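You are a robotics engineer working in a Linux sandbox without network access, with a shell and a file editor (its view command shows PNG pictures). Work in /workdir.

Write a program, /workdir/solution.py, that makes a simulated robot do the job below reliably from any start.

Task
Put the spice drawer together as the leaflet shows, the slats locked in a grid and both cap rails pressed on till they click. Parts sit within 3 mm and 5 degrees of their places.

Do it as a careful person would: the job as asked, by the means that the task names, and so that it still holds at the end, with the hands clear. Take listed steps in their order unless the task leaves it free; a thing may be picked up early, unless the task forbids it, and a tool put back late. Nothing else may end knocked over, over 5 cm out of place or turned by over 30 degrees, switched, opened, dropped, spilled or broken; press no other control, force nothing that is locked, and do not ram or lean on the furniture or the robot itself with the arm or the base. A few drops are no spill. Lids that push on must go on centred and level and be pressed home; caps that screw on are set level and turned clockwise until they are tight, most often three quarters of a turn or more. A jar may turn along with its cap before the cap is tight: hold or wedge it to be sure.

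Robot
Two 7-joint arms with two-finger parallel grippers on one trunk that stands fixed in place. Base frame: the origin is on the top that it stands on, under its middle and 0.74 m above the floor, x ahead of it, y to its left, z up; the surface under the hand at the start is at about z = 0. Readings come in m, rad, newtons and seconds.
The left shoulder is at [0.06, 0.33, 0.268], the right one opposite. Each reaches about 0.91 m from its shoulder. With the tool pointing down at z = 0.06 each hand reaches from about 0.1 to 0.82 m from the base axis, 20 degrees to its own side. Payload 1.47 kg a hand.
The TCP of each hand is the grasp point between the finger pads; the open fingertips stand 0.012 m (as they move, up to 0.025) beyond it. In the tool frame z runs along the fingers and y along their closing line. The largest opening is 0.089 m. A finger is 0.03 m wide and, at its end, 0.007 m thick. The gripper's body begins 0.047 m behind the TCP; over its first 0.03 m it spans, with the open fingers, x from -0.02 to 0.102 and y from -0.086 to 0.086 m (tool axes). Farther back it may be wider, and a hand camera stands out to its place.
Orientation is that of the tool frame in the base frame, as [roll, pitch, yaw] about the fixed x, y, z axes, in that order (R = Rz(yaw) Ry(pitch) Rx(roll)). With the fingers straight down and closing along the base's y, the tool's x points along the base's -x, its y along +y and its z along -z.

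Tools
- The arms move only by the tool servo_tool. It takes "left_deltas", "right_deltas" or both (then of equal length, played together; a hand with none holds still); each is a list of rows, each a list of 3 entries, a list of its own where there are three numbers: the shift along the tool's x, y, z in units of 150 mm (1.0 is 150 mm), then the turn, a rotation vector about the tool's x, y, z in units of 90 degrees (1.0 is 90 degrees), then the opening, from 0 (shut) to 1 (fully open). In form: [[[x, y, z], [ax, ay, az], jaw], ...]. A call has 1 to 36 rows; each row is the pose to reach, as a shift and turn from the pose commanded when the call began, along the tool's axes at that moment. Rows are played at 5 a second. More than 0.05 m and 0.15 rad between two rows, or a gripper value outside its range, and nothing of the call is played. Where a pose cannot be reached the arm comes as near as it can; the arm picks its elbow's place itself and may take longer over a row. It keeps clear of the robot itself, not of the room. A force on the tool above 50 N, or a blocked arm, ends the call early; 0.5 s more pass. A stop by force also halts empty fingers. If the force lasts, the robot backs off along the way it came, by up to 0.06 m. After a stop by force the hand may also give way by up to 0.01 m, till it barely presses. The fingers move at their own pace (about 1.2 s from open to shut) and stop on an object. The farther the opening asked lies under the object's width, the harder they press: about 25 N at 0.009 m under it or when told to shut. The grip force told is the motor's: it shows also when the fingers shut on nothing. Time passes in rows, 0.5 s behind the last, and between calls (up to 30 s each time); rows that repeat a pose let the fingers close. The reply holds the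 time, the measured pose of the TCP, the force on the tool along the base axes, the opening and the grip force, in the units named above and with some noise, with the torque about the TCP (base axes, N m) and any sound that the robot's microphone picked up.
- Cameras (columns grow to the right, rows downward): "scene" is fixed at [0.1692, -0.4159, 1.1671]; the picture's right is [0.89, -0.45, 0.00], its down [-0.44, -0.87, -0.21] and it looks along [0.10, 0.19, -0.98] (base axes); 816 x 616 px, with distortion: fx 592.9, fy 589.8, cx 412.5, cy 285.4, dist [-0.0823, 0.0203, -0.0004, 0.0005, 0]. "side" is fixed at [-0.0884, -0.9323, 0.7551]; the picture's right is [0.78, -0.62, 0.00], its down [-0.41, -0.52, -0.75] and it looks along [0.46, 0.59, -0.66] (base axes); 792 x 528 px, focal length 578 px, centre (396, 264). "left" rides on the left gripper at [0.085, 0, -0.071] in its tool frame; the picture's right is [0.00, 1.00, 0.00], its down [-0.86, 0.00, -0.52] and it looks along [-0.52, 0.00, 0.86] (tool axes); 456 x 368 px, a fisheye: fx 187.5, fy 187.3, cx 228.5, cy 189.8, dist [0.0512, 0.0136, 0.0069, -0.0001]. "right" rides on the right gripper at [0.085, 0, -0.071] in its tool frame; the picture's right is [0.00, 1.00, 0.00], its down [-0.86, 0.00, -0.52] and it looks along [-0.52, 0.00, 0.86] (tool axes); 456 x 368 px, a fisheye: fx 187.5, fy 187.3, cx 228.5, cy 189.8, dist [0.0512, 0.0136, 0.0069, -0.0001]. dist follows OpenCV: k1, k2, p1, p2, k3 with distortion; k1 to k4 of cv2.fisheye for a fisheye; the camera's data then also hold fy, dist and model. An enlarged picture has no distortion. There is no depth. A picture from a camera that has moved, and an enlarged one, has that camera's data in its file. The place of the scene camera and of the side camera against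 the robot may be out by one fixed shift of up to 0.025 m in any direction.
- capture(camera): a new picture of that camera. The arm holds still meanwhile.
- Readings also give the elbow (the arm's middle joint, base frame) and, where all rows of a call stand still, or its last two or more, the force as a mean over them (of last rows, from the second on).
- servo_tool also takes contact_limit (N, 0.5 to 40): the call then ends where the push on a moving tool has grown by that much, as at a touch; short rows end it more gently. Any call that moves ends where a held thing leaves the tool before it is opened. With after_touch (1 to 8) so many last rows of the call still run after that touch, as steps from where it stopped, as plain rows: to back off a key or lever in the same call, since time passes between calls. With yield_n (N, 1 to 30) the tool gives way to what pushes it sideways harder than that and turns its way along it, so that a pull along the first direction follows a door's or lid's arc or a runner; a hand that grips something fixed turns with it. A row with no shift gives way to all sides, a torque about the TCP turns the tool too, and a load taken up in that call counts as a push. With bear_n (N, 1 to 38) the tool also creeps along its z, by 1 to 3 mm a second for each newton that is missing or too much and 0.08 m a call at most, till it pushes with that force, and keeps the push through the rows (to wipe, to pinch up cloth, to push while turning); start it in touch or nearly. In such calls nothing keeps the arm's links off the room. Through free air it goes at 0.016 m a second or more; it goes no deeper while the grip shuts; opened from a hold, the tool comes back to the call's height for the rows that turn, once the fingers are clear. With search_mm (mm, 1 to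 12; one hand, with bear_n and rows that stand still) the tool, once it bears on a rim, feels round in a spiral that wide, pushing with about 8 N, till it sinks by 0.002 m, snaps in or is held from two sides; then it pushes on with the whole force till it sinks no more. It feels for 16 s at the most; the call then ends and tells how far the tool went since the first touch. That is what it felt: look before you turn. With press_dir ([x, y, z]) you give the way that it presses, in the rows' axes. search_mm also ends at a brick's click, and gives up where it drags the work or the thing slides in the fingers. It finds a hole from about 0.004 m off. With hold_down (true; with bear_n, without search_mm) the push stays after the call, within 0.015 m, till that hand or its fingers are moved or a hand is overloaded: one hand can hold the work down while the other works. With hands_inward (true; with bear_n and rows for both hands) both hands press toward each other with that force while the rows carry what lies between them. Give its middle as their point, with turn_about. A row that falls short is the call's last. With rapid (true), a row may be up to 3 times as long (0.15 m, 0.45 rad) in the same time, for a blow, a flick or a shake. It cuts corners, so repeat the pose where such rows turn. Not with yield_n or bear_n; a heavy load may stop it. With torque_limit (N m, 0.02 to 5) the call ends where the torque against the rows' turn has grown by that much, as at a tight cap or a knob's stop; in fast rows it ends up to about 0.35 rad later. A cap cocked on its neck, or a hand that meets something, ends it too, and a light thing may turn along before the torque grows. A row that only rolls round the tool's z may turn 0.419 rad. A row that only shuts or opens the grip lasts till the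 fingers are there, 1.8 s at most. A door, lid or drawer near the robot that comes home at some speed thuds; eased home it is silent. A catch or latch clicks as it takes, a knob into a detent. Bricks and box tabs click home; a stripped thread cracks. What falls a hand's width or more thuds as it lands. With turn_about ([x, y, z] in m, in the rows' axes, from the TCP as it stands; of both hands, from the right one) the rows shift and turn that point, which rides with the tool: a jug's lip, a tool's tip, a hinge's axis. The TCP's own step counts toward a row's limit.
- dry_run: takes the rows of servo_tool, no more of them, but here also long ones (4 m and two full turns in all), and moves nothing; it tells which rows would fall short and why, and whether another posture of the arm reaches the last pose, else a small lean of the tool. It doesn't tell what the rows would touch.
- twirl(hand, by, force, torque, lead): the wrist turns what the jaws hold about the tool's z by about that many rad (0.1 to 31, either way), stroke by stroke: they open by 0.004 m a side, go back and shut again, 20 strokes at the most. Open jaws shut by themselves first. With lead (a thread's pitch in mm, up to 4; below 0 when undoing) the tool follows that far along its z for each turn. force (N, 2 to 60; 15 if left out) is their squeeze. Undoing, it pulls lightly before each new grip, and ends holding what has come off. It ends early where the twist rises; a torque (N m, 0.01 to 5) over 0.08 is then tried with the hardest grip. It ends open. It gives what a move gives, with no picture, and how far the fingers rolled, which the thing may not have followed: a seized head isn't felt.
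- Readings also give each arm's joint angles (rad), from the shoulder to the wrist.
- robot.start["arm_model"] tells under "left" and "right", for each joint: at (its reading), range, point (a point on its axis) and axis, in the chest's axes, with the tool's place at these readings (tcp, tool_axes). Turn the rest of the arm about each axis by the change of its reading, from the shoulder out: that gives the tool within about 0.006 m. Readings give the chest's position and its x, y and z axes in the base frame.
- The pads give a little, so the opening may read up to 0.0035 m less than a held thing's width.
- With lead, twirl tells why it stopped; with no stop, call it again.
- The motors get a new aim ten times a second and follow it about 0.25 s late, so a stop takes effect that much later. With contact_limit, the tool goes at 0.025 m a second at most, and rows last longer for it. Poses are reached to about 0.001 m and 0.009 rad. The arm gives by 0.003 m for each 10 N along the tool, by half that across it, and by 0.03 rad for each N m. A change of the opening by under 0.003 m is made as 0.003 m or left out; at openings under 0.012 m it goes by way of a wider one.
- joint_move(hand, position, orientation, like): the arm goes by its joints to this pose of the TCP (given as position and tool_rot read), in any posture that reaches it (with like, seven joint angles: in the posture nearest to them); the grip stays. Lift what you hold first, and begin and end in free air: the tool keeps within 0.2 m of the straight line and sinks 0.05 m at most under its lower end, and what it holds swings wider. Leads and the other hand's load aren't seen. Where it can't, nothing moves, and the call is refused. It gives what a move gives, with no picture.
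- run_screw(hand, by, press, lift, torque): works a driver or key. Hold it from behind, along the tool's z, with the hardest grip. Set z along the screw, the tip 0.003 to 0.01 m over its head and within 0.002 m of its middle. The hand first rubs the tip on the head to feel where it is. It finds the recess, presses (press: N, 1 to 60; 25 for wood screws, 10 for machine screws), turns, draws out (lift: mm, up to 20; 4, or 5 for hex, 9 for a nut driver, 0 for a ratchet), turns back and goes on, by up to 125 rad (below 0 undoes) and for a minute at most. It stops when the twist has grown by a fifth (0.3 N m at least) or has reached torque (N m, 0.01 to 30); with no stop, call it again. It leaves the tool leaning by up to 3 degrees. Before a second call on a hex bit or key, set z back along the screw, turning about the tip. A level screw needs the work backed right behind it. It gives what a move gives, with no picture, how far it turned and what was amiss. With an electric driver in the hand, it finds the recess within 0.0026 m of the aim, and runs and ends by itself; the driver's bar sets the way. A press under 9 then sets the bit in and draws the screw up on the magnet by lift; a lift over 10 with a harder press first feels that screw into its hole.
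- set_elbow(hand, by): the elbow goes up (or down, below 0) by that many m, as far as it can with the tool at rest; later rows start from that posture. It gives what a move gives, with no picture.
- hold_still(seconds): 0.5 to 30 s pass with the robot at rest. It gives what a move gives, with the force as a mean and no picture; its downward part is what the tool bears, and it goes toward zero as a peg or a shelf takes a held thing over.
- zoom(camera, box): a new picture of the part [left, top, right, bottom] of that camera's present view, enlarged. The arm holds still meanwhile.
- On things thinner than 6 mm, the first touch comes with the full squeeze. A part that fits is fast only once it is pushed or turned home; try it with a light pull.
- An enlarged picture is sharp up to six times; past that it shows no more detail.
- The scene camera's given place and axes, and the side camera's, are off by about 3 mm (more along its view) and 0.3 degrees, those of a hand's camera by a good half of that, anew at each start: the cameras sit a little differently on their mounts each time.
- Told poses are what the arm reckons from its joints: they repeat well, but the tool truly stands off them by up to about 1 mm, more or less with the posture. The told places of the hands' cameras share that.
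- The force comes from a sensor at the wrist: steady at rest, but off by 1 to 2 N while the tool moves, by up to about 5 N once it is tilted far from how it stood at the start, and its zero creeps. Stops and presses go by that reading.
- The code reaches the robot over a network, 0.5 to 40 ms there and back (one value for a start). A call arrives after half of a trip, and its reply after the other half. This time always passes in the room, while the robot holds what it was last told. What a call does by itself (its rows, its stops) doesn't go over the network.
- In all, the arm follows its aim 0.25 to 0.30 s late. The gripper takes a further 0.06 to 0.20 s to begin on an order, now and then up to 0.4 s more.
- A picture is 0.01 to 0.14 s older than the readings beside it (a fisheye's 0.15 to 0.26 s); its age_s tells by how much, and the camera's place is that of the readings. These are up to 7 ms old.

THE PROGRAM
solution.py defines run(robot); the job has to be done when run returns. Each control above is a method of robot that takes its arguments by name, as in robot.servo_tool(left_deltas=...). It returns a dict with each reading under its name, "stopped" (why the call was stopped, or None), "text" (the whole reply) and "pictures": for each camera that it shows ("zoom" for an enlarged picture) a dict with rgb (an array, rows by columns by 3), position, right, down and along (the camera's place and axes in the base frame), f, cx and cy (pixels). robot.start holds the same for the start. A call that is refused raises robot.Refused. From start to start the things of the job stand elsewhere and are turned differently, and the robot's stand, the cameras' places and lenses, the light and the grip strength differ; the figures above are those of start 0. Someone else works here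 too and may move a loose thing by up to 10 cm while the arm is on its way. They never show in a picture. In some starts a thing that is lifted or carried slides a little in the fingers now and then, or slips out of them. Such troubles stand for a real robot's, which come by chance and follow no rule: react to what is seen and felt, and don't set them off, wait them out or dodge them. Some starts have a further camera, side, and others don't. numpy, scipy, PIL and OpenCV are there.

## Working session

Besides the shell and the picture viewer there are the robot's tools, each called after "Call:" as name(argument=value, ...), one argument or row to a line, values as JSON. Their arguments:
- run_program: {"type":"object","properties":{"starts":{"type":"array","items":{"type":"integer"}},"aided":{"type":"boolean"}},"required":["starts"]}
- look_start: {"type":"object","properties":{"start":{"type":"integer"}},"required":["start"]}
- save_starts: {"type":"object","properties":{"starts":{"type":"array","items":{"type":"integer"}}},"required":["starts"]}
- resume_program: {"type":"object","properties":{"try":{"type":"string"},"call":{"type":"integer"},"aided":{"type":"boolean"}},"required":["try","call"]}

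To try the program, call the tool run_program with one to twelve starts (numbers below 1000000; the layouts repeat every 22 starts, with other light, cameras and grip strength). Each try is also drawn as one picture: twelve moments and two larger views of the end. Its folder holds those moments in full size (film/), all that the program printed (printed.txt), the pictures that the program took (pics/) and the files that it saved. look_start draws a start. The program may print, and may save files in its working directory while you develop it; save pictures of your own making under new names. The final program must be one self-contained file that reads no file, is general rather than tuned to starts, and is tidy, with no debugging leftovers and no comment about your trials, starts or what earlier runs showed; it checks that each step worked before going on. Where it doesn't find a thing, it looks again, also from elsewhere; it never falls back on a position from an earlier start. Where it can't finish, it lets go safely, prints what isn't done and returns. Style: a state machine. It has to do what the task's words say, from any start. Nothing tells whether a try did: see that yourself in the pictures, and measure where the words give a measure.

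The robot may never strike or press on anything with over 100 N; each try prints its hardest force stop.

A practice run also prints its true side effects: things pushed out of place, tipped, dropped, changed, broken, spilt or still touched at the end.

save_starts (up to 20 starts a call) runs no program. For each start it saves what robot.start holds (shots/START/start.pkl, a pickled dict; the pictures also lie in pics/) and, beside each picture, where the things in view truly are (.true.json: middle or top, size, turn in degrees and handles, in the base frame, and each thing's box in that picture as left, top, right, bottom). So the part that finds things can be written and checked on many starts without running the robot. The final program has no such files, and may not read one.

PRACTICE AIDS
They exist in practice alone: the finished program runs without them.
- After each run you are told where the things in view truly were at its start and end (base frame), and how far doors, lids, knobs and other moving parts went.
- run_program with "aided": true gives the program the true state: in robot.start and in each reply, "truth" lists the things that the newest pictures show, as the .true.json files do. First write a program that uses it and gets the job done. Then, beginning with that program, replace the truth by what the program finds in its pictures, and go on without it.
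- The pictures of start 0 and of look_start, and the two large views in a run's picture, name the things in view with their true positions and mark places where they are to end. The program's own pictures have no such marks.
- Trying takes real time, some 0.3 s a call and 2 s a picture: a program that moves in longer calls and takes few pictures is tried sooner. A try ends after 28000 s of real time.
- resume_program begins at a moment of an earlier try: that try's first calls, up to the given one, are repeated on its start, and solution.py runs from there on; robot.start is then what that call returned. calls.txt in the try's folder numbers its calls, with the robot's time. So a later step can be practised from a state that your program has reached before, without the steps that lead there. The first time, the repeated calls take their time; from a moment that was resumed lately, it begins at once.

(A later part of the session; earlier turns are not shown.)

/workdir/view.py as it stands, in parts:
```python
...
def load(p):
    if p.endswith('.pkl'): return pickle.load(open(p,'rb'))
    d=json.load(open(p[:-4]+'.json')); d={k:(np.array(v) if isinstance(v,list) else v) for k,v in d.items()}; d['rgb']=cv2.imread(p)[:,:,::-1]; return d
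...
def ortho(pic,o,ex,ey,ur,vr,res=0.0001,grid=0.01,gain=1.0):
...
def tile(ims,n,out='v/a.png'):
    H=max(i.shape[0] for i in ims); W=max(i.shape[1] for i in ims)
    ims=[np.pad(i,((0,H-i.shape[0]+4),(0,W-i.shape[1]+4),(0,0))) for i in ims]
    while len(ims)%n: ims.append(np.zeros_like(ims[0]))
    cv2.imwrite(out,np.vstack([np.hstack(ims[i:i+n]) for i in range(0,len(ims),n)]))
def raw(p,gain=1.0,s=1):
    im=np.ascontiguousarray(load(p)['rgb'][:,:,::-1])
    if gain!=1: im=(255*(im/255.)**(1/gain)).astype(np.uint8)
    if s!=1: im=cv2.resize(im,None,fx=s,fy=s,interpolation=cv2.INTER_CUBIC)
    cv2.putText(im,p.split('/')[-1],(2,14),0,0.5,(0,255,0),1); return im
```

View /workdir/v/a.png

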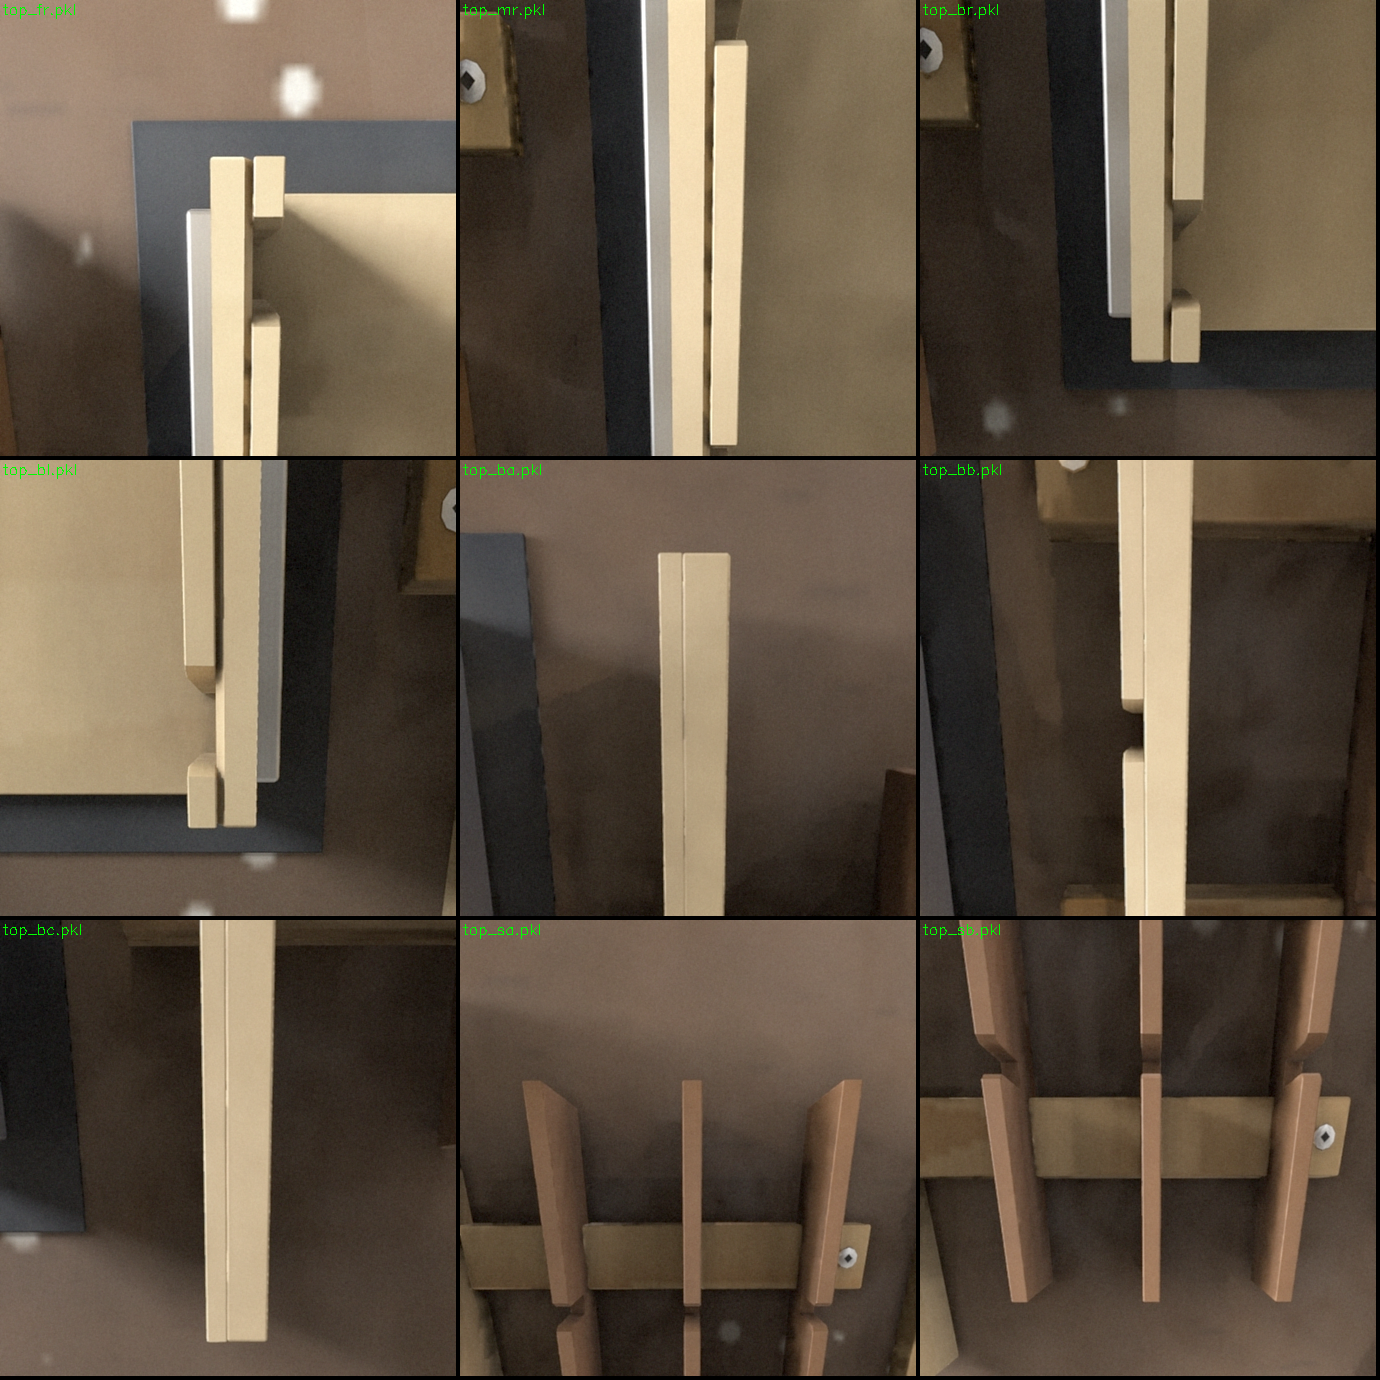

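```bash
cd /workdir; cat > lib.py <<'EOF'
import pickle
import numpy as np, cv2
from scipy.spatial.transform import Rotation as Rot
PI = np.pi
def rz(a): return Rot.from_euler('z', a).as_matrix()
def down(yaw=0.0, tilt=0.0, roll=0.0):
    return rz(yaw) @ Rot.from_euler('y', -tilt).as_matrix() @ Rot.from_euler('x', roll).as_matrix() @ np.diag([-1.0, 1.0, -1.0])

class Arm:
    def __init__(s, robot, name):
        s.robot, s.name = robot, name
        s.read(robot.start)
        s.jaw = min(1, s.width/0.089)
    def read(s, r):
        s.r = r
        n = s.name
        s.p = np.array(r[n+'_position'], float)
        s.R = Rot.from_euler('xyz', r[n+'_tool_rot']).as_matrix()
        s.width = r[n+'_grip_width']; s.F = np.array(r[n+'_contact_force']); s.T = np.array(r[n+'_torque']); s.q = np.array(r[n+'_joint angles'])
    @property
    def yaw(s):
        return (np.arctan2(-s.R[0,1], s.R[1,1]) + 0.5) % (2*PI) - 0.5
    def rows(s, path):
        return [[list(s.R.T @ (p - s.p) / 0.15), list(Rot.from_matrix(s.R.T @ R).as_rotvec() / (PI/2)), float(j)] for p, R, j in path]
    def play(s, path, **kw):
        for i in range(0, len(path), 36):
            part = path[i:i+36]
            r = s.robot.servo_tool(**{s.name+'_deltas': s.rows(part)}, **kw)
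            s.read(r); s.jaw = part[-1][2]
            if r['stopped']: break
        return r
    def move(s, p=None, yaw=None, tilt=0.0, roll=0.0, jaw=None, step=0.04, hold=1, **kw):
        p = s.p if p is None else np.array(p, float)
        y0 = s.yaw
        yaw = y0 if yaw is None else yaw
        jaw = s.jaw if jaw is None else jaw
        r0 = Rot.from_matrix(down(y0).T @ s.R).as_rotvec(); r1 = Rot.from_matrix(down(yaw).T @ down(yaw, tilt, roll)).as_rotvec()
        n = max(1, int(np.ceil(max(np.linalg.norm(p - s.p)/step, np.hypot(np.linalg.norm(r1-r0), yaw-y0)/0.14))))
        path = [(s.p + (p - s.p)*k/n, down(y0+(yaw-y0)*k/n) @ Rot.from_rotvec(r0+(r1-r0)*k/n).as_matrix(), jaw) for k in range(1, n+1)]
        path += [path[-1]]*hold
        return s.play(path, **kw)
    def say(s, tag=''):
        e = Rot.from_matrix(s.R).as_euler('xyz')
        print(tag, s.name, 'p', s.p, 'rot', np.round(e,3), 'w', s.width, 'F', s.F, 'T', s.T, 'q', s.q, s.r['stopped'] or '', [l for l in s.r['text'].split('\n') if not l.startswith(('left','right','chest','time'))], flush=True)

CAM_P = np.array([0.085, 0, -0.071])
CAM_R = np.array([[0, 1, 0], [-0.855, 0, -0.519], [-0.519, 0, 0.855]]).T
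def fish(arm, P):
    C = arm.p + arm.R @ CAM_P
    d = (arm.R @ CAM_R).T @ (np.array(P) - C)
    th = np.arctan2(np.hypot(d[0], d[1]), d[2]); ph = np.arctan2(d[1], d[0])
    r = 187.5*th*(1+0.0512*th**2+0.0136*th**4+0.0069*th**6)
    return 228.5 + r*np.cos(ph), 189.8 + r*np.sin(ph)
def peek(arm, P, half=40, tag=''):
    u, v = fish(arm, P)
    u = np.clip(u, half, 456-half); v = np.clip(v, half, 368-half)
    r = arm.robot.zoom(camera=arm.name, box=[int(u-half), int(v-half), int(u+half), int(v+half)])
    pic = r['pictures']['zoom']
    if tag:
        pickle.dump(pic, open(tag+'.pkl', 'wb'))
    return pic
def cam_at(arm, C, yaw=0.0, tilt=0.0):
    R = down(yaw, tilt)
    p = np.array(C) - R @ CAM_P
    r = arm.move(p, yaw, tilt, hold=2)
    err = arm.p - p
    print(arm.name, 'at', arm.p, 'err', np.round(err, 4), r['stopped'], arm.q)
    assert np.linalg.norm(err) < 0.01
    return r
EOF
cat lib.py > solution.py; cat >> solution.py <<'EOF'

def run(robot):
    L, R = Arm(robot,'left'), Arm(robot,'right')
    L.move([0.35,0.3,0.3], PI); L.say()
    R.move([0.3,-0.35,0.25], PI); R.say()
    for nm, x, y in [('fr',0.21,-0.32),('mr',0.28,-0.32),('nr',0.35,-0.32),('br',0.42,-0.32),('bl',0.42,-0.04),('ml',0.315,-0.04),('fl',0.21,-0.04)]:
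        cam_at(R, [x, y, 0.25], PI, 0.0) if x>0.25 else cam_at(R, [x, y, 0.25], PI, -0.5); peek(R, [x,y,0.09], 38, 'top_'+nm)
    cam_at(R, [0.3,-0.15,0.25], PI)
    for nm, x, y in [('fr',0.23,-0.32),('mr',0.315,-0.32),('br',0.42,-0.32)]:
        cam_at(R, [x, y+0.17, 0.2], 1.5*PI, 0.3 ); peek(R, [x,y,0.06], 45, 'in_'+nm)
    cam_at(R, [0.4,-0.3,0.28], 1.5*PI, 0.3)
    for nm, x, y in [('fc',0.46,-0.49),('fb',0.33,-0.49),('fa',0.22,-0.49)]:
        cam_at(R, [x, y+0.14, 0.23], 1.5*PI, 0.2 ); peek(R, [x,y,0.07], 45, 'in_'+nm)
    for nm, x, y in [('fa',0.21,-0.475),('fb',0.33,-0.475),('fc',0.46,-0.475)]:
        cam_at(R, [x, y, 0.26], 1.5*PI ); peek(R, [x,y,0.09], 38, 'top_'+nm)
    cam_at(R, [0.56, -0.682, 0.2], PI, 0.0 )
    cam_at(R, [0.58, -0.682, 0.11], PI, 0.4 ); peek(R, [0.48,-0.682,0.005], 20, 'rail')
    R.move([0.3,-0.6,0.3], PI)
    for nm, x, y in [('sa',0.28,0.174),('sb',0.40,0.174)]:
        cam_at(L, [x, y+0.14, 0.2], 1.5*PI ); peek(L, [x,y,0.04], 45, 'in_'+nm)
EOF
```

```text
(no output)
```

Call:
run_program(
  starts=[0],
  aided=true,
)

```text
start 0: the program crashed; ended at 12 s after 3 calls; force stops 0; side effects: none; picture: runs/006_start0/film.png
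truly, at the start (base frame, m): drawer back panel middle [0.33, 0.025, 0.04], turned -180.0 degrees; spice drawer front middle [0.33, -0.499, 0.055], turned 0.0 degrees; short divider slat middle [0.33, 0.078, 0.032], turned 0.0 degrees; short divider slat middle [0.33, 0.126, 0.032], turned 0.0 degrees; short divider slat middle [0.33, 0.174, 0.032], turned 0.0 degrees; long divider slat middle [0.33, -0.385, 0.032], turned 0.0 degrees; long divider slat middle [0.33, -0.433, 0.032], turned 0.0 degrees; cap rail middle [0.39, 0.282, 0.007], turned -108.0 degrees; cap rail middle [0.36, -0.682, 0.007], turned 91.0 degrees; drawer leaflet middle [0.589, -0.135, 0.133], turned -93.0 degrees; drawer frame middle [0.315, -0.18, 0.046], turned -90.0 degrees
truly, at the end (base frame, m): drawer back panel middle [0.33, 0.025, 0.04], turned -180.0 degrees; spice drawer front middle [0.33, -0.499, 0.055], turned 0.0 degrees; short divider slat middle [0.33, 0.078, 0.032], turned 0.0 degrees; short divider slat middle [0.33, 0.126, 0.032], turned 0.0 degrees; short divider slat middle [0.33, 0.174, 0.032], turned 0.0 degrees; long divider slat middle [0.33, -0.385, 0.032], turned 0.0 degrees; long divider slat middle [0.33, -0.433, 0.032], turned 0.0 degrees; cap rail middle [0.39, 0.282, 0.007], turned -108.0 degrees; cap rail middle [0.36, -0.682, 0.007], turned 91.0 degrees; drawer frame middle [0.315, -0.18, 0.046], turned -90.0 degrees; drawer leaflet middle [0.589, -0.135, 0.133], turned -93.0 degrees
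 left p [0.3495 0.3004 0.3001] rot [3.138e+00 0.000e+00 2.000e-03] w 0.0889 F [-0.4 -0.1 -0.1] T [ 0.01 -0.06  0.  ] q [-0.01  -0.654  0.082  2.403  0.054  1.391  0.047]  []
 right p [ 0.2999 -0.3497  0.2499] rot [ 3.141e+00 -2.000e-03 -2.000e-03] w 0.0889 F [0.1 0.3 0. ] T [-0.06  0.    0.02] q [-0.134 -0.855  0.04   2.658  0.031  1.339 -0.113]  []
right at [ 0.22   -0.3321  0.1859] err [ 0.0506 -0.0121  0.039 ] None [-0.244 -1.89   0.166  3.163  0.234  1.571 -0.236]
Traceback (most recent call last):
  File "solution.py", line 76, in run
    cam_at(R, [x, y, 0.25], PI, 0.0) if x>0.25 else cam_at(R, [x, y, 0.25], PI, -0.5); peek(R, [x,y,0.09], 38, 'top_'+nm)
                                                    ~~~~~~^^^^^^^^^^^^^^^^^^^^^^^^^^^
  File "solution.py", line 68, in cam_at
    assert np.linalg.norm(err) < 0.01
           ^^^^^^^^^^^^^^^^^^^^^^^^^^
AssertionError
```

```bash
cd /workdir; cat > kin.py <<'EOF'
import pickle, numpy as np
from scipy.spatial.transform import Rotation as Rot
from scipy.optimize import least_squares
from lib import down
S=pickle.load(open('shots/0/start.pkl','rb'))
def fk(hand,q,pts=False):
    m=S['arm_model'][hand]; R=np.eye(3); t=np.zeros(3); P=[]
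    for a,p,d in zip(m['axis'],m['point'],np.array(q)-m['at']):
        a=np.array(a)/np.linalg.norm(a); r=Rot.from_rotvec(a*d).as_matrix(); p=np.array(p)
        P.append(R@p+t+[0,0,0.268])
        t=t+R@(p-r@p); R=R@r
    out=R@m['tcp']+t+[0,0,0.268], R@np.array(m['tool_axes']).T
    return out+(np.array(P),) if pts else out
def ik(hand,p,R,q0,w=0.0005):
    rg=np.array(S['arm_model'][hand]['range'])
    def f(q):
        a,b=fk(hand,q); return np.r_[a-p,0.3*Rot.from_matrix(b@R.T).as_rotvec(),w*(q[2]-q0[2])]
    s=least_squares(f,np.clip(q0,rg[:,0]+.01,rg[:,1]-.01),bounds=(rg[:,0],rg[:,1]))
    return s.x,np.linalg.norm(s.fun[:6])
if __name__=='__main__':
    np.set_printoptions(precision=3,suppress=True,linewidth=150)
    print(fk('right',[-0.134,-0.855,0.04,2.658,0.031,1.339,-0.113]))
    print(fk('right',[-0.244,-1.89,0.166,3.163,0.234,1.571,-0.236]))
    for z in (0.08,0.1,0.13,0.16,0.19,0.22,0.26):
        for p in ([0.2,-0.18,z],[0.315,-0.32,z],[0.26,-0.33,z]):
            q,e=ik('right',np.array(p),down(np.pi/2),np.array([0.5,-0.8,0,2.7,0,1.3,2.])); print(p,q,round(e,4))
    for p in ([0.33,-0.48,0.1],[0.33,-0.385,0.06],[0.315,-0.32,0.1],[0.2,-0.18,0.1]):
        q,e=ik('left',np.array(p),down(np.pi),np.array([1,0.8,0,1,0,1.3,1.])); print('L',p,q,round(e,4))
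EOF
python3 kin.py
```

```text
(array([ 0.3 , -0.35,  0.25]), array([[ 1.   , -0.002, -0.001],
       [-0.002, -1.   ,  0.   ],
       [-0.001, -0.   , -1.   ]]))
(array([ 0.22 , -0.332,  0.186]), array([[ 0.954, -0.002,  0.301],
       [-0.   , -1.   , -0.005],
       [ 0.301,  0.004, -0.954]]))
[0.2, -0.18, 0.08] [ 0.82  -0.777  0.     3.132 -0.     0.787  2.391] 0.0
[0.315, -0.32, 0.08] [ 0.039 -0.486 -0.     2.974 -0.     0.654  1.61 ] 0.0
[0.26, -0.33, 0.08] [ 0.    -0.815 -0.     3.148 -0.     0.809  1.571] 0.0
[0.2, -0.18, 0.1] [ 0.82  -0.856  0.     3.1   -0.     0.898  2.391] 0.0
[0.315, -0.32, 0.1] [ 0.039 -0.56  -0.     2.95  -0.     0.752  1.61 ] 0.0
[0.26, -0.33, 0.1] [ 0.    -0.894 -0.     3.115 -0.     0.92   1.571] 0.0
[0.2, -0.18, 0.13] [ 0.82  -0.938  0.     3.041 -0.     1.039  2.391] 0.0
[0.315, -0.32, 0.13] [ 0.039 -0.649 -0.     2.904 -0.     0.887  1.61 ] 0.0
[0.26, -0.33, 0.13] [ 0.    -0.974 -0.     3.054 -0.     1.061  1.571] 0.0
[0.2, -0.18, 0.16] [ 0.82  -0.987  0.     2.971 -0.     1.158  2.391] 0.0
[0.315, -0.32, 0.16] [ 0.039 -0.712 -0.     2.846 -0.     1.008  1.61 ] 0.0
[0.26, -0.33, 0.16] [ 0.    -1.019 -0.     2.983 -0.     1.178  1.571] 0.0
[0.2, -0.18, 0.19] [ 0.82  -1.012  0.     2.894 -0.     1.26   2.391] 0.0
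[0.315, -0.32, 0.19] [ 0.039 -0.755 -0.     2.78  -0.     1.117  1.61 ] 0.0
[0.26, -0.33, 0.19] [ 0.    -1.041 -0.     2.904 -0.     1.278  1.571] 0.0
[0.2, -0.18, 0.22] [ 0.82  -1.019  0.     2.811 -0.     1.349  2.391] 0.0
[0.315, -0.32, 0.22] [ 0.039 -0.781 -0.     2.706 -0.     1.216  1.61 ] 0.0
[0.26, -0.33, 0.22] [ 0.    -1.045 -0.     2.82  -0.     1.366  1.571] 0.0
[0.2, -0.18, 0.26] [ 0.82  -1.008  0.     2.693 -0.     1.457  2.391] 0.0
[0.315, -0.32, 0.26] [ 0.039 -0.793 -0.     2.598 -0.     1.336  1.61 ] 0.0
[0.26, -0.33, 0.26] [ 0.    -1.032 -0.     2.701 -0.     1.472  1.571] 0.0
L [0.33, -0.48, 0.1] [ 1.249  1.315  0.001  0.4   -0.001  1.216  1.249] 0.103
L [0.33, -0.385, 0.06] [ 1.21   1.344  0.001  0.4   -0.001  1.332  1.21 ] 0.0312
L [0.315, -0.32, 0.1] [1.197 0.986 0.    0.92  0.    1.236 1.197] 0.0
L [0.2, -0.18, 0.1] [1.303 0.352 0.    1.974 0.    0.816 1.303] 0.0
```

```bash
cd /workdir; cat lib.py > solution.py; cat >> solution.py <<'EOF'

def run(robot):
    L, R = Arm(robot,'left'), Arm(robot,'right')
    R.move([0.3,-0.6,0.3], PI); R.say()
    L.move([0.35,0.1,0.3], PI); L.say()
    for nm, x, y in [('fl',0.21,-0.04),('ml',0.28,-0.04),('nl',0.35,-0.04),('bl',0.42,-0.04)]:
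        cam_at(L, [x, y, 0.25], PI, 0.0); peek(L, [x,y,0.09], 38, 'top_'+nm)
    for nm, x, y in [('bl',0.42,-0.04),('ml',0.315,-0.04),('fl',0.22,-0.04)]:
        cam_at(L, [x, y-0.17, 0.2], 0.5*PI, 0.3 ); peek(L, [x,y,0.06], 45, 'in_'+nm)
    cam_at(L, [0.3,-0.15,0.3], 0.5*PI, 0.3)
    for nm, x, y in [('ba',0.24,0.025),('bb',0.42,0.025)]:
        cam_at(L, [x, y-0.1, 0.25], 0.5*PI, 0.0 ); peek(L, [x,y,0.05], 45, 'in_'+nm)
    L.move([0.3,0.25,0.25], 1.5*PI)
    for nm, x, y in [('sa',0.30,0.174),('sb',0.40,0.174)]:
        cam_at(L, [x, y+0.14, 0.2], 1.5*PI ); peek(L, [x,y,0.04], 45, 'in_'+nm)
    L.move([0.3,0.35,0.3], PI)
    cam_at(R, [0.56, -0.682, 0.2], PI, 0.0 )
    cam_at(R, [0.58, -0.682, 0.14], PI, 0.3 ); peek(R, [0.48,-0.682,0.005], 20, 'rail')
    cam_at(R, [0.48, -0.682, 0.15], PI, 0.0 ); peek(R, [0.48,-0.682,0.005], 30, 'rail2')
    R.move([0.35,-0.6,0.25], PI)
    for nm, x, y in [('fa',0.21,-0.475),('fb',0.33,-0.475),('fc',0.46,-0.475)]:
        cam_at(R, [x, y, 0.26], 1.5*PI ); peek(R, [x,y,0.09], 38, 'top_'+nm)
    for nm, x, y in [('fc',0.46,-0.49),('fb',0.33,-0.49),('fa',0.25,-0.49)]:
        cam_at(R, [x, y+0.13, 0.24], 1.5*PI, 0.2 ); peek(R, [x if nm!='fa' else 0.21,y,0.07], 45, 'in_'+nm)
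    R.move([0.35,-0.3,0.25], PI)
    R.move([0.3,-0.2,0.25], PI/2)
    for yaw in (PI/2,):
        print(robot.dry_run(right_deltas=R.rows([(np.array([0.2,-0.18,z]), down(yaw), 0.3) for z in (0.25,0.2,0.15,0.1,0.085)]))['text'])
    R.move([0.3,-0.2,0.25], 1.5*PI)
    print(robot.dry_run(right_deltas=R.rows([(np.array([0.2,-0.18,z]), down(1.5*PI), 0.3) for z in (0.25,0.2,0.15,0.1,0.085)]))['text'])
EOF
```

```text
(no output)
```

Call:
run_program(
  starts=[0],
  aided=true,
)

```text
start 0: the program ran to its end; ended at 72 s after 50 calls; force stops 0; side effects: none; picture: runs/007_start0/film.png
truly, at the start (base frame, m): drawer back panel middle [0.33, 0.025, 0.04], turned -180.0 degrees; spice drawer front middle [0.33, -0.499, 0.055], turned 0.0 degrees; short divider slat middle [0.33, 0.078, 0.032], turned 0.0 degrees; short divider slat middle [0.33, 0.126, 0.032], turned 0.0 degrees; short divider slat middle [0.33, 0.174, 0.032], turned 0.0 degrees; long divider slat middle [0.33, -0.385, 0.032], turned 0.0 degrees; long divider slat middle [0.33, -0.433, 0.032], turned 0.0 degrees; cap rail middle [0.39, 0.282, 0.007], turned -108.0 degrees; cap rail middle [0.36, -0.682, 0.007], turned 91.0 degrees; drawer leaflet middle [0.589, -0.135, 0.133], turned -93.0 degrees; drawer frame middle [0.315, -0.18, 0.046], turned -90.0 degrees
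truly, at the end (base frame, m): drawer back panel middle [0.33, 0.025, 0.04], turned -180.0 degrees; spice drawer front middle [0.33, -0.499, 0.055], turned 0.0 degrees; short divider slat middle [0.33, 0.078, 0.032], turned 0.0 degrees; short divider slat middle [0.33, 0.126, 0.032], turned 0.0 degrees; short divider slat middle [0.33, 0.174, 0.032], turned 0.0 degrees; long divider slat middle [0.33, -0.385, 0.032], turned 0.0 degrees; long divider slat middle [0.33, -0.433, 0.032], turned 0.0 degrees; cap rail middle [0.39, 0.282, 0.007], turned -108.0 degrees; cap rail middle [0.36, -0.682, 0.007], turned 91.0 degrees; drawer frame middle [0.315, -0.18, 0.046], turned -90.0 degrees; drawer leaflet middle [0.589, -0.135, 0.133], turned -93.0 degrees
-0.0005] None [ 0.595 -0.354  0.761  2.447  0.297  0.977  1.157]
left at [ 0.1962 -0.0403  0.1788] err [ 0.0012 -0.0003 -0.0002] None [ 0.496 -0.253  0.698  2.393  0.194  0.948  1.065]
left at [ 0.2646 -0.0398  0.179 ] err [-0.0004  0.0002  0.    ] None [ 0.408 -0.119  0.644  2.293  0.086  0.948  0.995]
left at [ 0.3348 -0.0402  0.1791] err [-0.0002 -0.0002  0.0001] None [ 0.347  0.033  0.59   2.155 -0.024  0.962  0.948]
left at [ 0.4206 -0.1074  0.1572] err [ 0.0006  0.0004 -0.0001] None [ 0.524  0.682  0.618  1.377 -0.511  1.489 -0.363]
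left at [ 0.3143 -0.1079  0.157 ] err [-0.0007 -0.0001 -0.0003] None [ 0.534  0.496  0.698  1.679 -0.422  1.389 -0.216]
left at [ 0.2204 -0.1079  0.1577] err [ 0.0004 -0.0001  0.0004] None [ 0.557  0.391  0.805  1.845 -0.351  1.342 -0.075]
left at [ 0.2998 -0.0468  0.2569] err [-0.0002  0.001  -0.0004] None [ 0.358  0.164  0.78   1.784 -0.237  1.518 -0.375]
left at [0.2397 0.0099 0.1796] err [-0.0003 -0.0001  0.0006] None [ 0.36  -0.363  0.665  2.473  0.269  0.977 -0.731]
left at [0.42   0.01   0.1784] err [ 0.      0.     -0.0006] None [ 0.18   0.11   0.562  2.077 -0.07   0.974 -0.792]
left at [0.3002 0.2294 0.1293] err [0.0002 0.0004 0.0003] None [-0.251 -0.775  0.693  2.864  0.56   0.993  1.532]
left at [0.4009 0.2292 0.1287] err [ 0.0009  0.0002 -0.0003] None [-0.543 -0.339  0.834  2.585  0.342  0.817  1.597]
right at [ 0.4748 -0.6821  0.1296] err [-0.0002 -0.0001  0.0006] None [-0.525  0.354 -0.197  1.883  0.087  0.908 -0.764]
right at [ 0.4775 -0.6826  0.0975] err [-0.0003 -0.0006  0.0002] None [-0.45   0.597 -0.229  1.59  -0.056  1.21  -0.628]
right at [ 0.3948 -0.6823  0.0788] err [-0.0002 -0.0003 -0.0002] None [-0.593  0.274 -0.222  2.171  0.093  0.698 -0.876]
right at [ 0.2112 -0.5592  0.1888] err [ 0.0012  0.0008 -0.0002] None [-0.436 -0.756 -0.504  2.719 -0.372  1.14  -2.224]
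right at [ 0.3301 -0.5598  0.189 ] err [0.0001 0.0002 0.    ] None [-0.211 -0.38  -0.466  2.494 -0.197  1.005 -2.115]
right at [ 0.4592 -0.5598  0.1888] err [-0.0008  0.0002 -0.0002] None [-0.091  0.014 -0.433  2.143  0.01   0.984 -2.101]
right at [ 0.46   -0.4578  0.187 ] err [ 0.     -0.0004 -0.0003] None [ 0.03  -0.152 -0.241  2.342 -0.3    0.923 -1.602]
right at [ 0.3296 -0.4571  0.1875] err [-0.0004  0.0003  0.0002] None [-0.079 -0.635 -0.222  2.726 -0.386  1.021 -1.632]
right at [ 0.2501 -0.4572  0.1868] err [ 0.0001  0.0002 -0.0005] None [-0.155 -1.023 -0.243  2.913 -0.424  1.208 -1.717]
every row is in reach
every row is in reach
```

```bash
cd /workdir; python3 -c "
from view import *
d='runs/007_start0/'
tile([raw(d+n+'.pkl',1.3) for n in ('in_fl','in_ml','in_bl','in_ba','in_fa','in_fb','in_fc','in_bb','top_fa','top_fb','top_fc','in_sa','rail','rail2','in_sb')],4)
"
```

```text
(no output)
```

View /workdir/v/a.png

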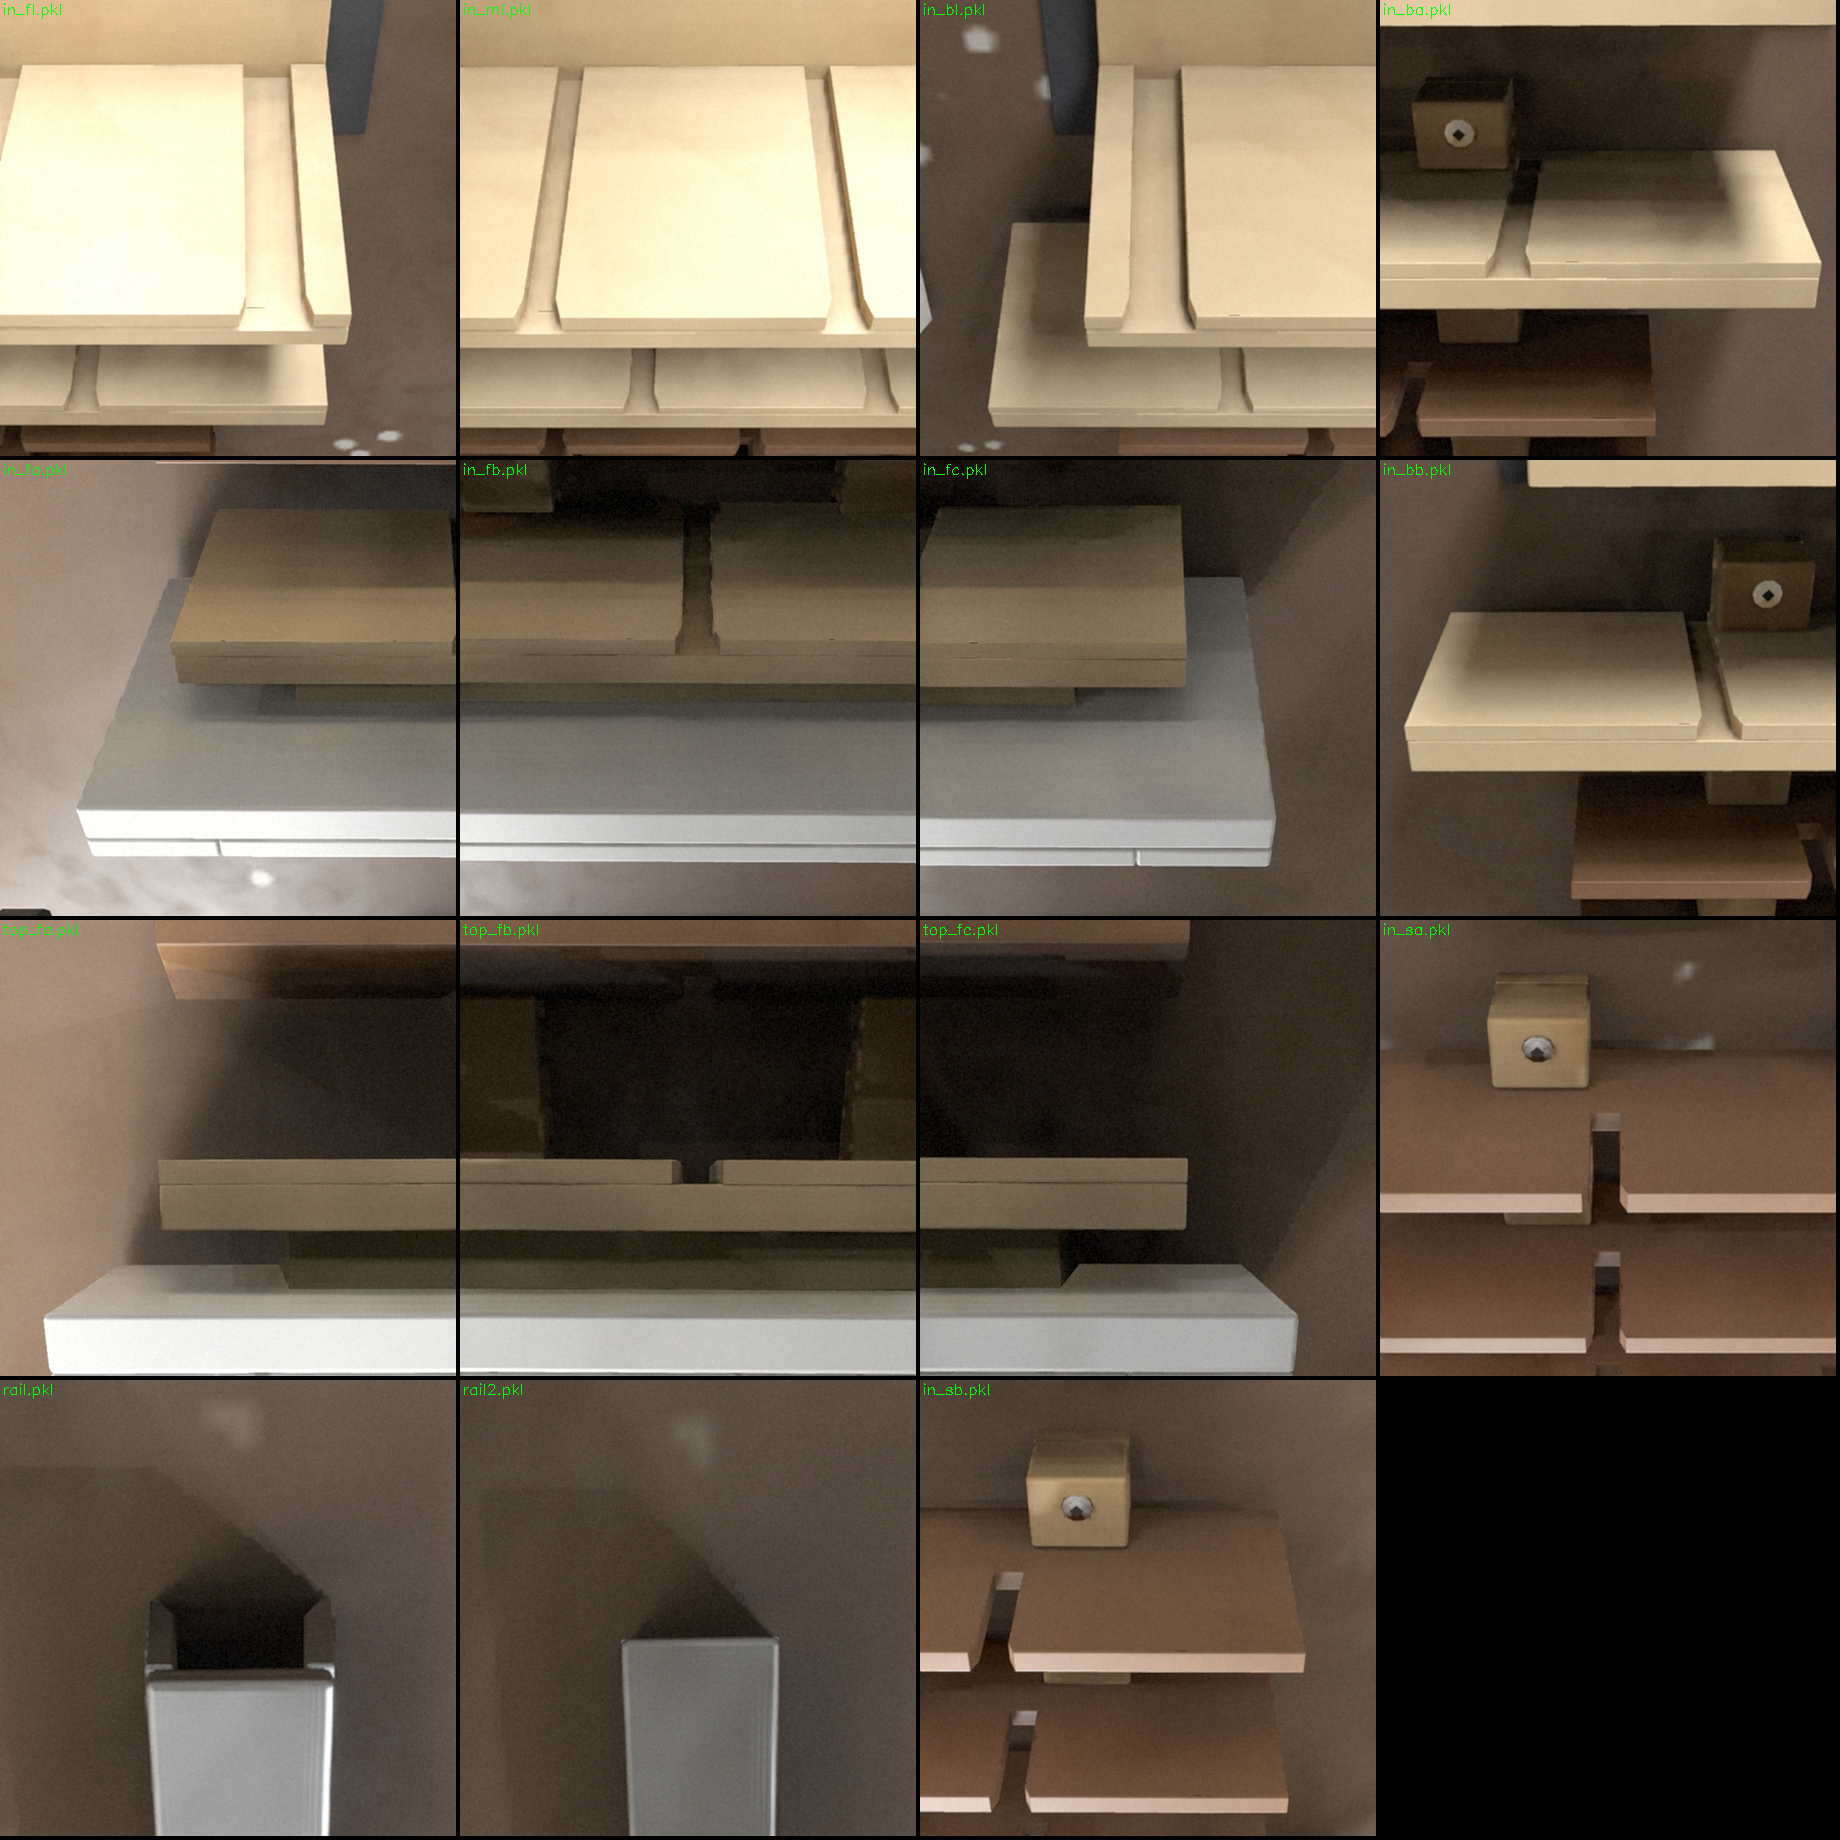

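```bash
cd /workdir; python3 -c "
from view import *
d='runs/007_start0/'; e='runs/005_start0/'
X,Y,Z=np.eye(3)
ims=[]
for n,x in (('top_fl',0.215),('top_ml',0.28),('top_nl',0.35),('top_bl',0.415)):
    ims.append(ortho(load(d+n+'.pkl'),[0,0,0.09],X,Y,(x-0.03,x+0.03),(-0.056,-0.024),res=0.000125,grid=0.005,gain=1.2))
for p,x in ((e+'top_fr',0.215),(e+'top_mr',0.315),(e+'top_br',0.415)):
    ims.append(ortho(load(p+'.pkl'),[0,0,0.09],X,Y,(x-0.03,x+0.03),(-0.336,-0.304),res=0.000125,grid=0.005,gain=1.2))
ims.append(ortho(load(e+'top_bl.pkl'),[0,0,0.09],X,Y,(0.385,0.445),(-0.056,-0.024),res=0.000125,grid=0.005,gain=1.2))
for n,x in (('in_fl',0.22),('in_ml',0.285),('in_ml',0.345),('in_bl',0.41)):
    ims.append(ortho(load(d+n+'.pkl'),[0,-0.0485,0],X,Z,(x-0.03,x+0.03),(0.064,0.096),res=0.000125,grid=0.005,gain=0.7))
for n,x in (('in_fl',0.22),('in_ml',0.285),('in_ml',0.345),('in_bl',0.41)):
    ims.append(ortho(load(d+n+'.pkl'),[0,-0.0485,0],X,Z,(x-0.03,x+0.03),(0.0,0.032),res=0.000125,grid=0.005,gain=0.7))
tile(ims,4)
"
```

```text
(no output)
```

View /workdir/v/a.png

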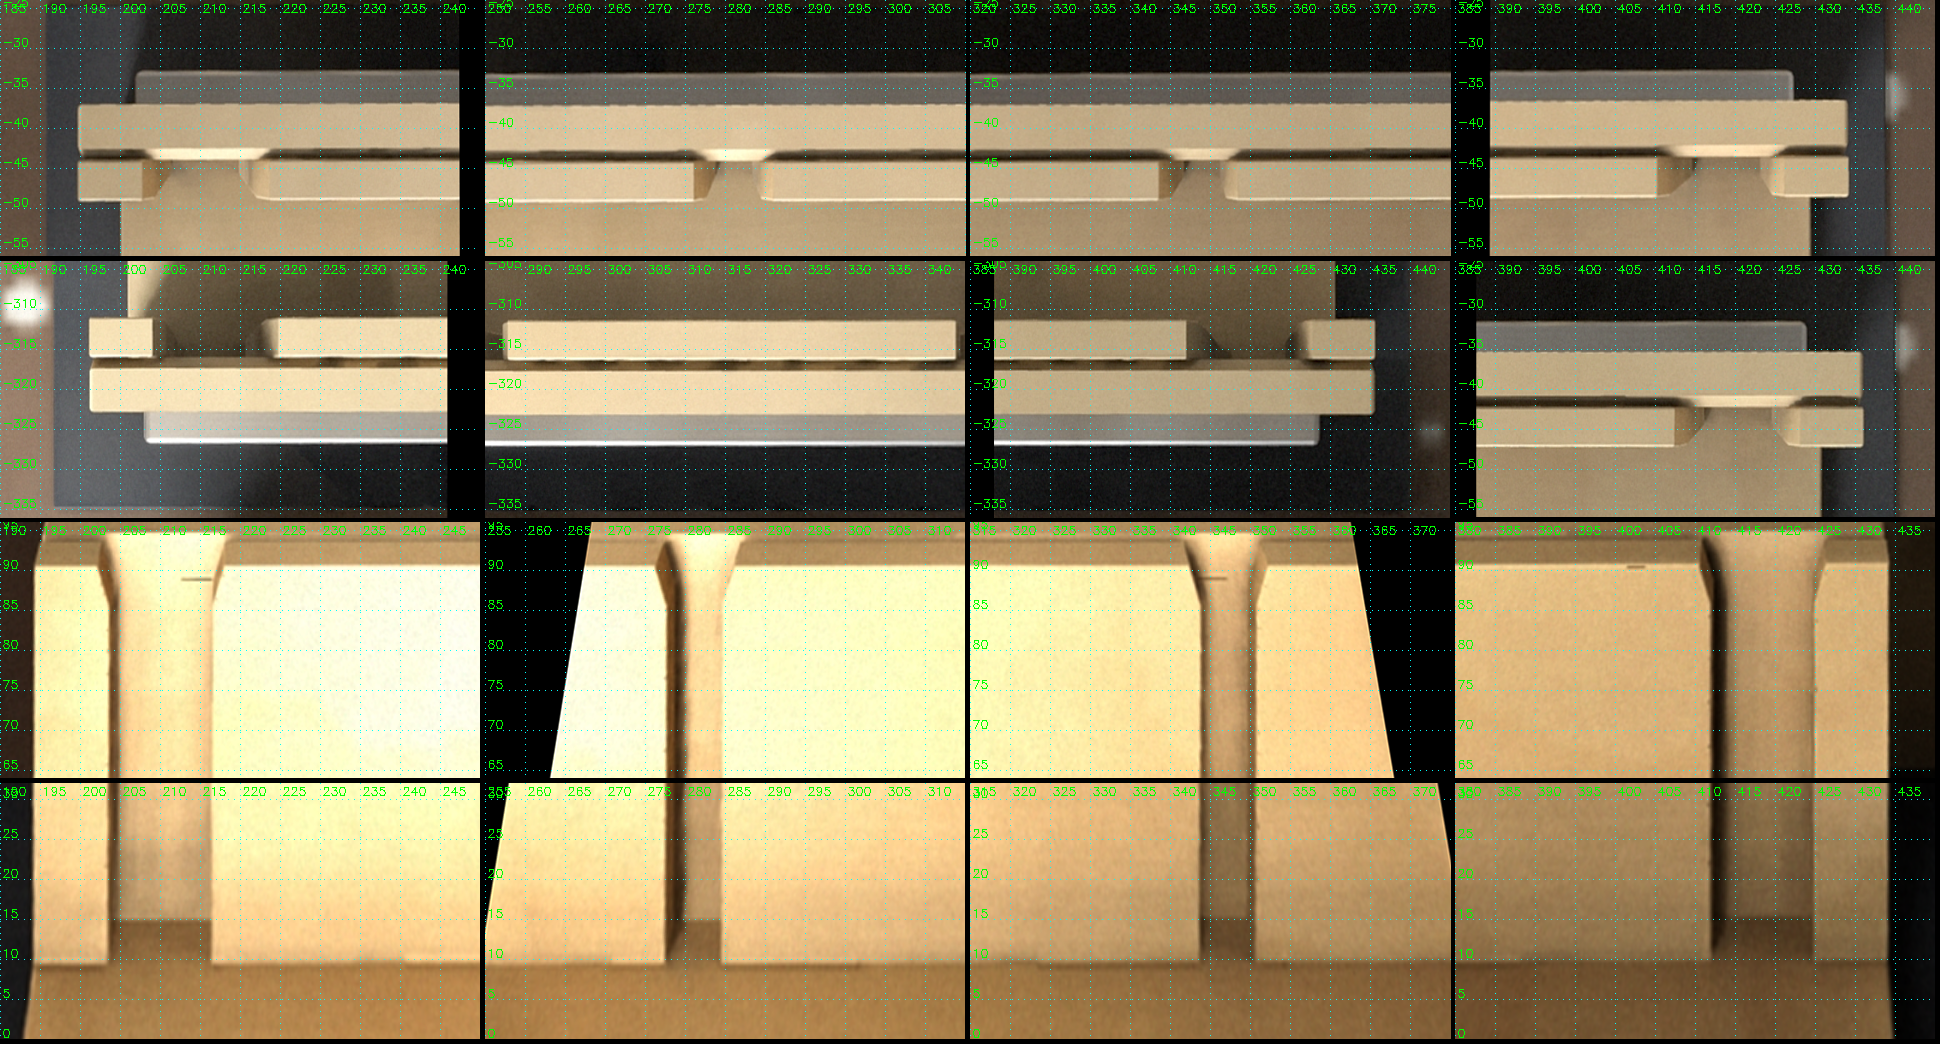

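```bash
cd /workdir; python3 -c "
from view import *
d='runs/007_start0/'; e='runs/005_start0/'
X,Y,Z=np.eye(3)
ims=[]
k=dict(res=0.000125,grid=0.005,gain=1.5)
for z in (0.075,0.105):
  for n,x in (('top_fa',0.2),('top_fb',0.33),('top_fc',0.46)):
    ims.append(ortho(load(d+n+'.pkl'),[0,0,z],X,Y,(x-0.03,x+0.03),(-0.512,-0.466),**k))
  ims.append(ortho(load(d+'in_fc.pkl'),[0,0,z],X,Y,(0.43,0.49),(-0.512,-0.466),**k))
for n,x in (('top_ba',0.21),('top_bb',0.33),('top_bc',0.45)):
    ims.append(ortho(load(e+n+'.pkl'),[0,0,0.075],X,Y,(x-0.03,x+0.03),(0.01,0.04),**k))
ims.append(ortho(load(d+'rail2.pkl'),[0,0,0.014],X,Y,(0.45,0.51),(-0.70,-0.665),**k))
ims.append(ortho(load(d+'in_ba.pkl'),[0,0.018,0],X,Z,(0.23,0.29),(0.04,0.086),**k))
ims.append(ortho(load(d+'in_sa.pkl'),[0,0.176,0],X,Z,(0.27,0.33),(0.02,0.066),**k))
ims.append(ortho(load(d+'in_sb.pkl'),[0,0.176,0],X,Z,(0.35,0.41),(0.02,0.066),**k))
ims.append(ortho(load(d+'rail.pkl'),[0.479,0,0],Y,Z,(-0.695,-0.665),(-0.004,0.019),res=0.0000625,grid=0.002,gain=1.8))
tile(ims,4)
"
```

```text
(no output)
```

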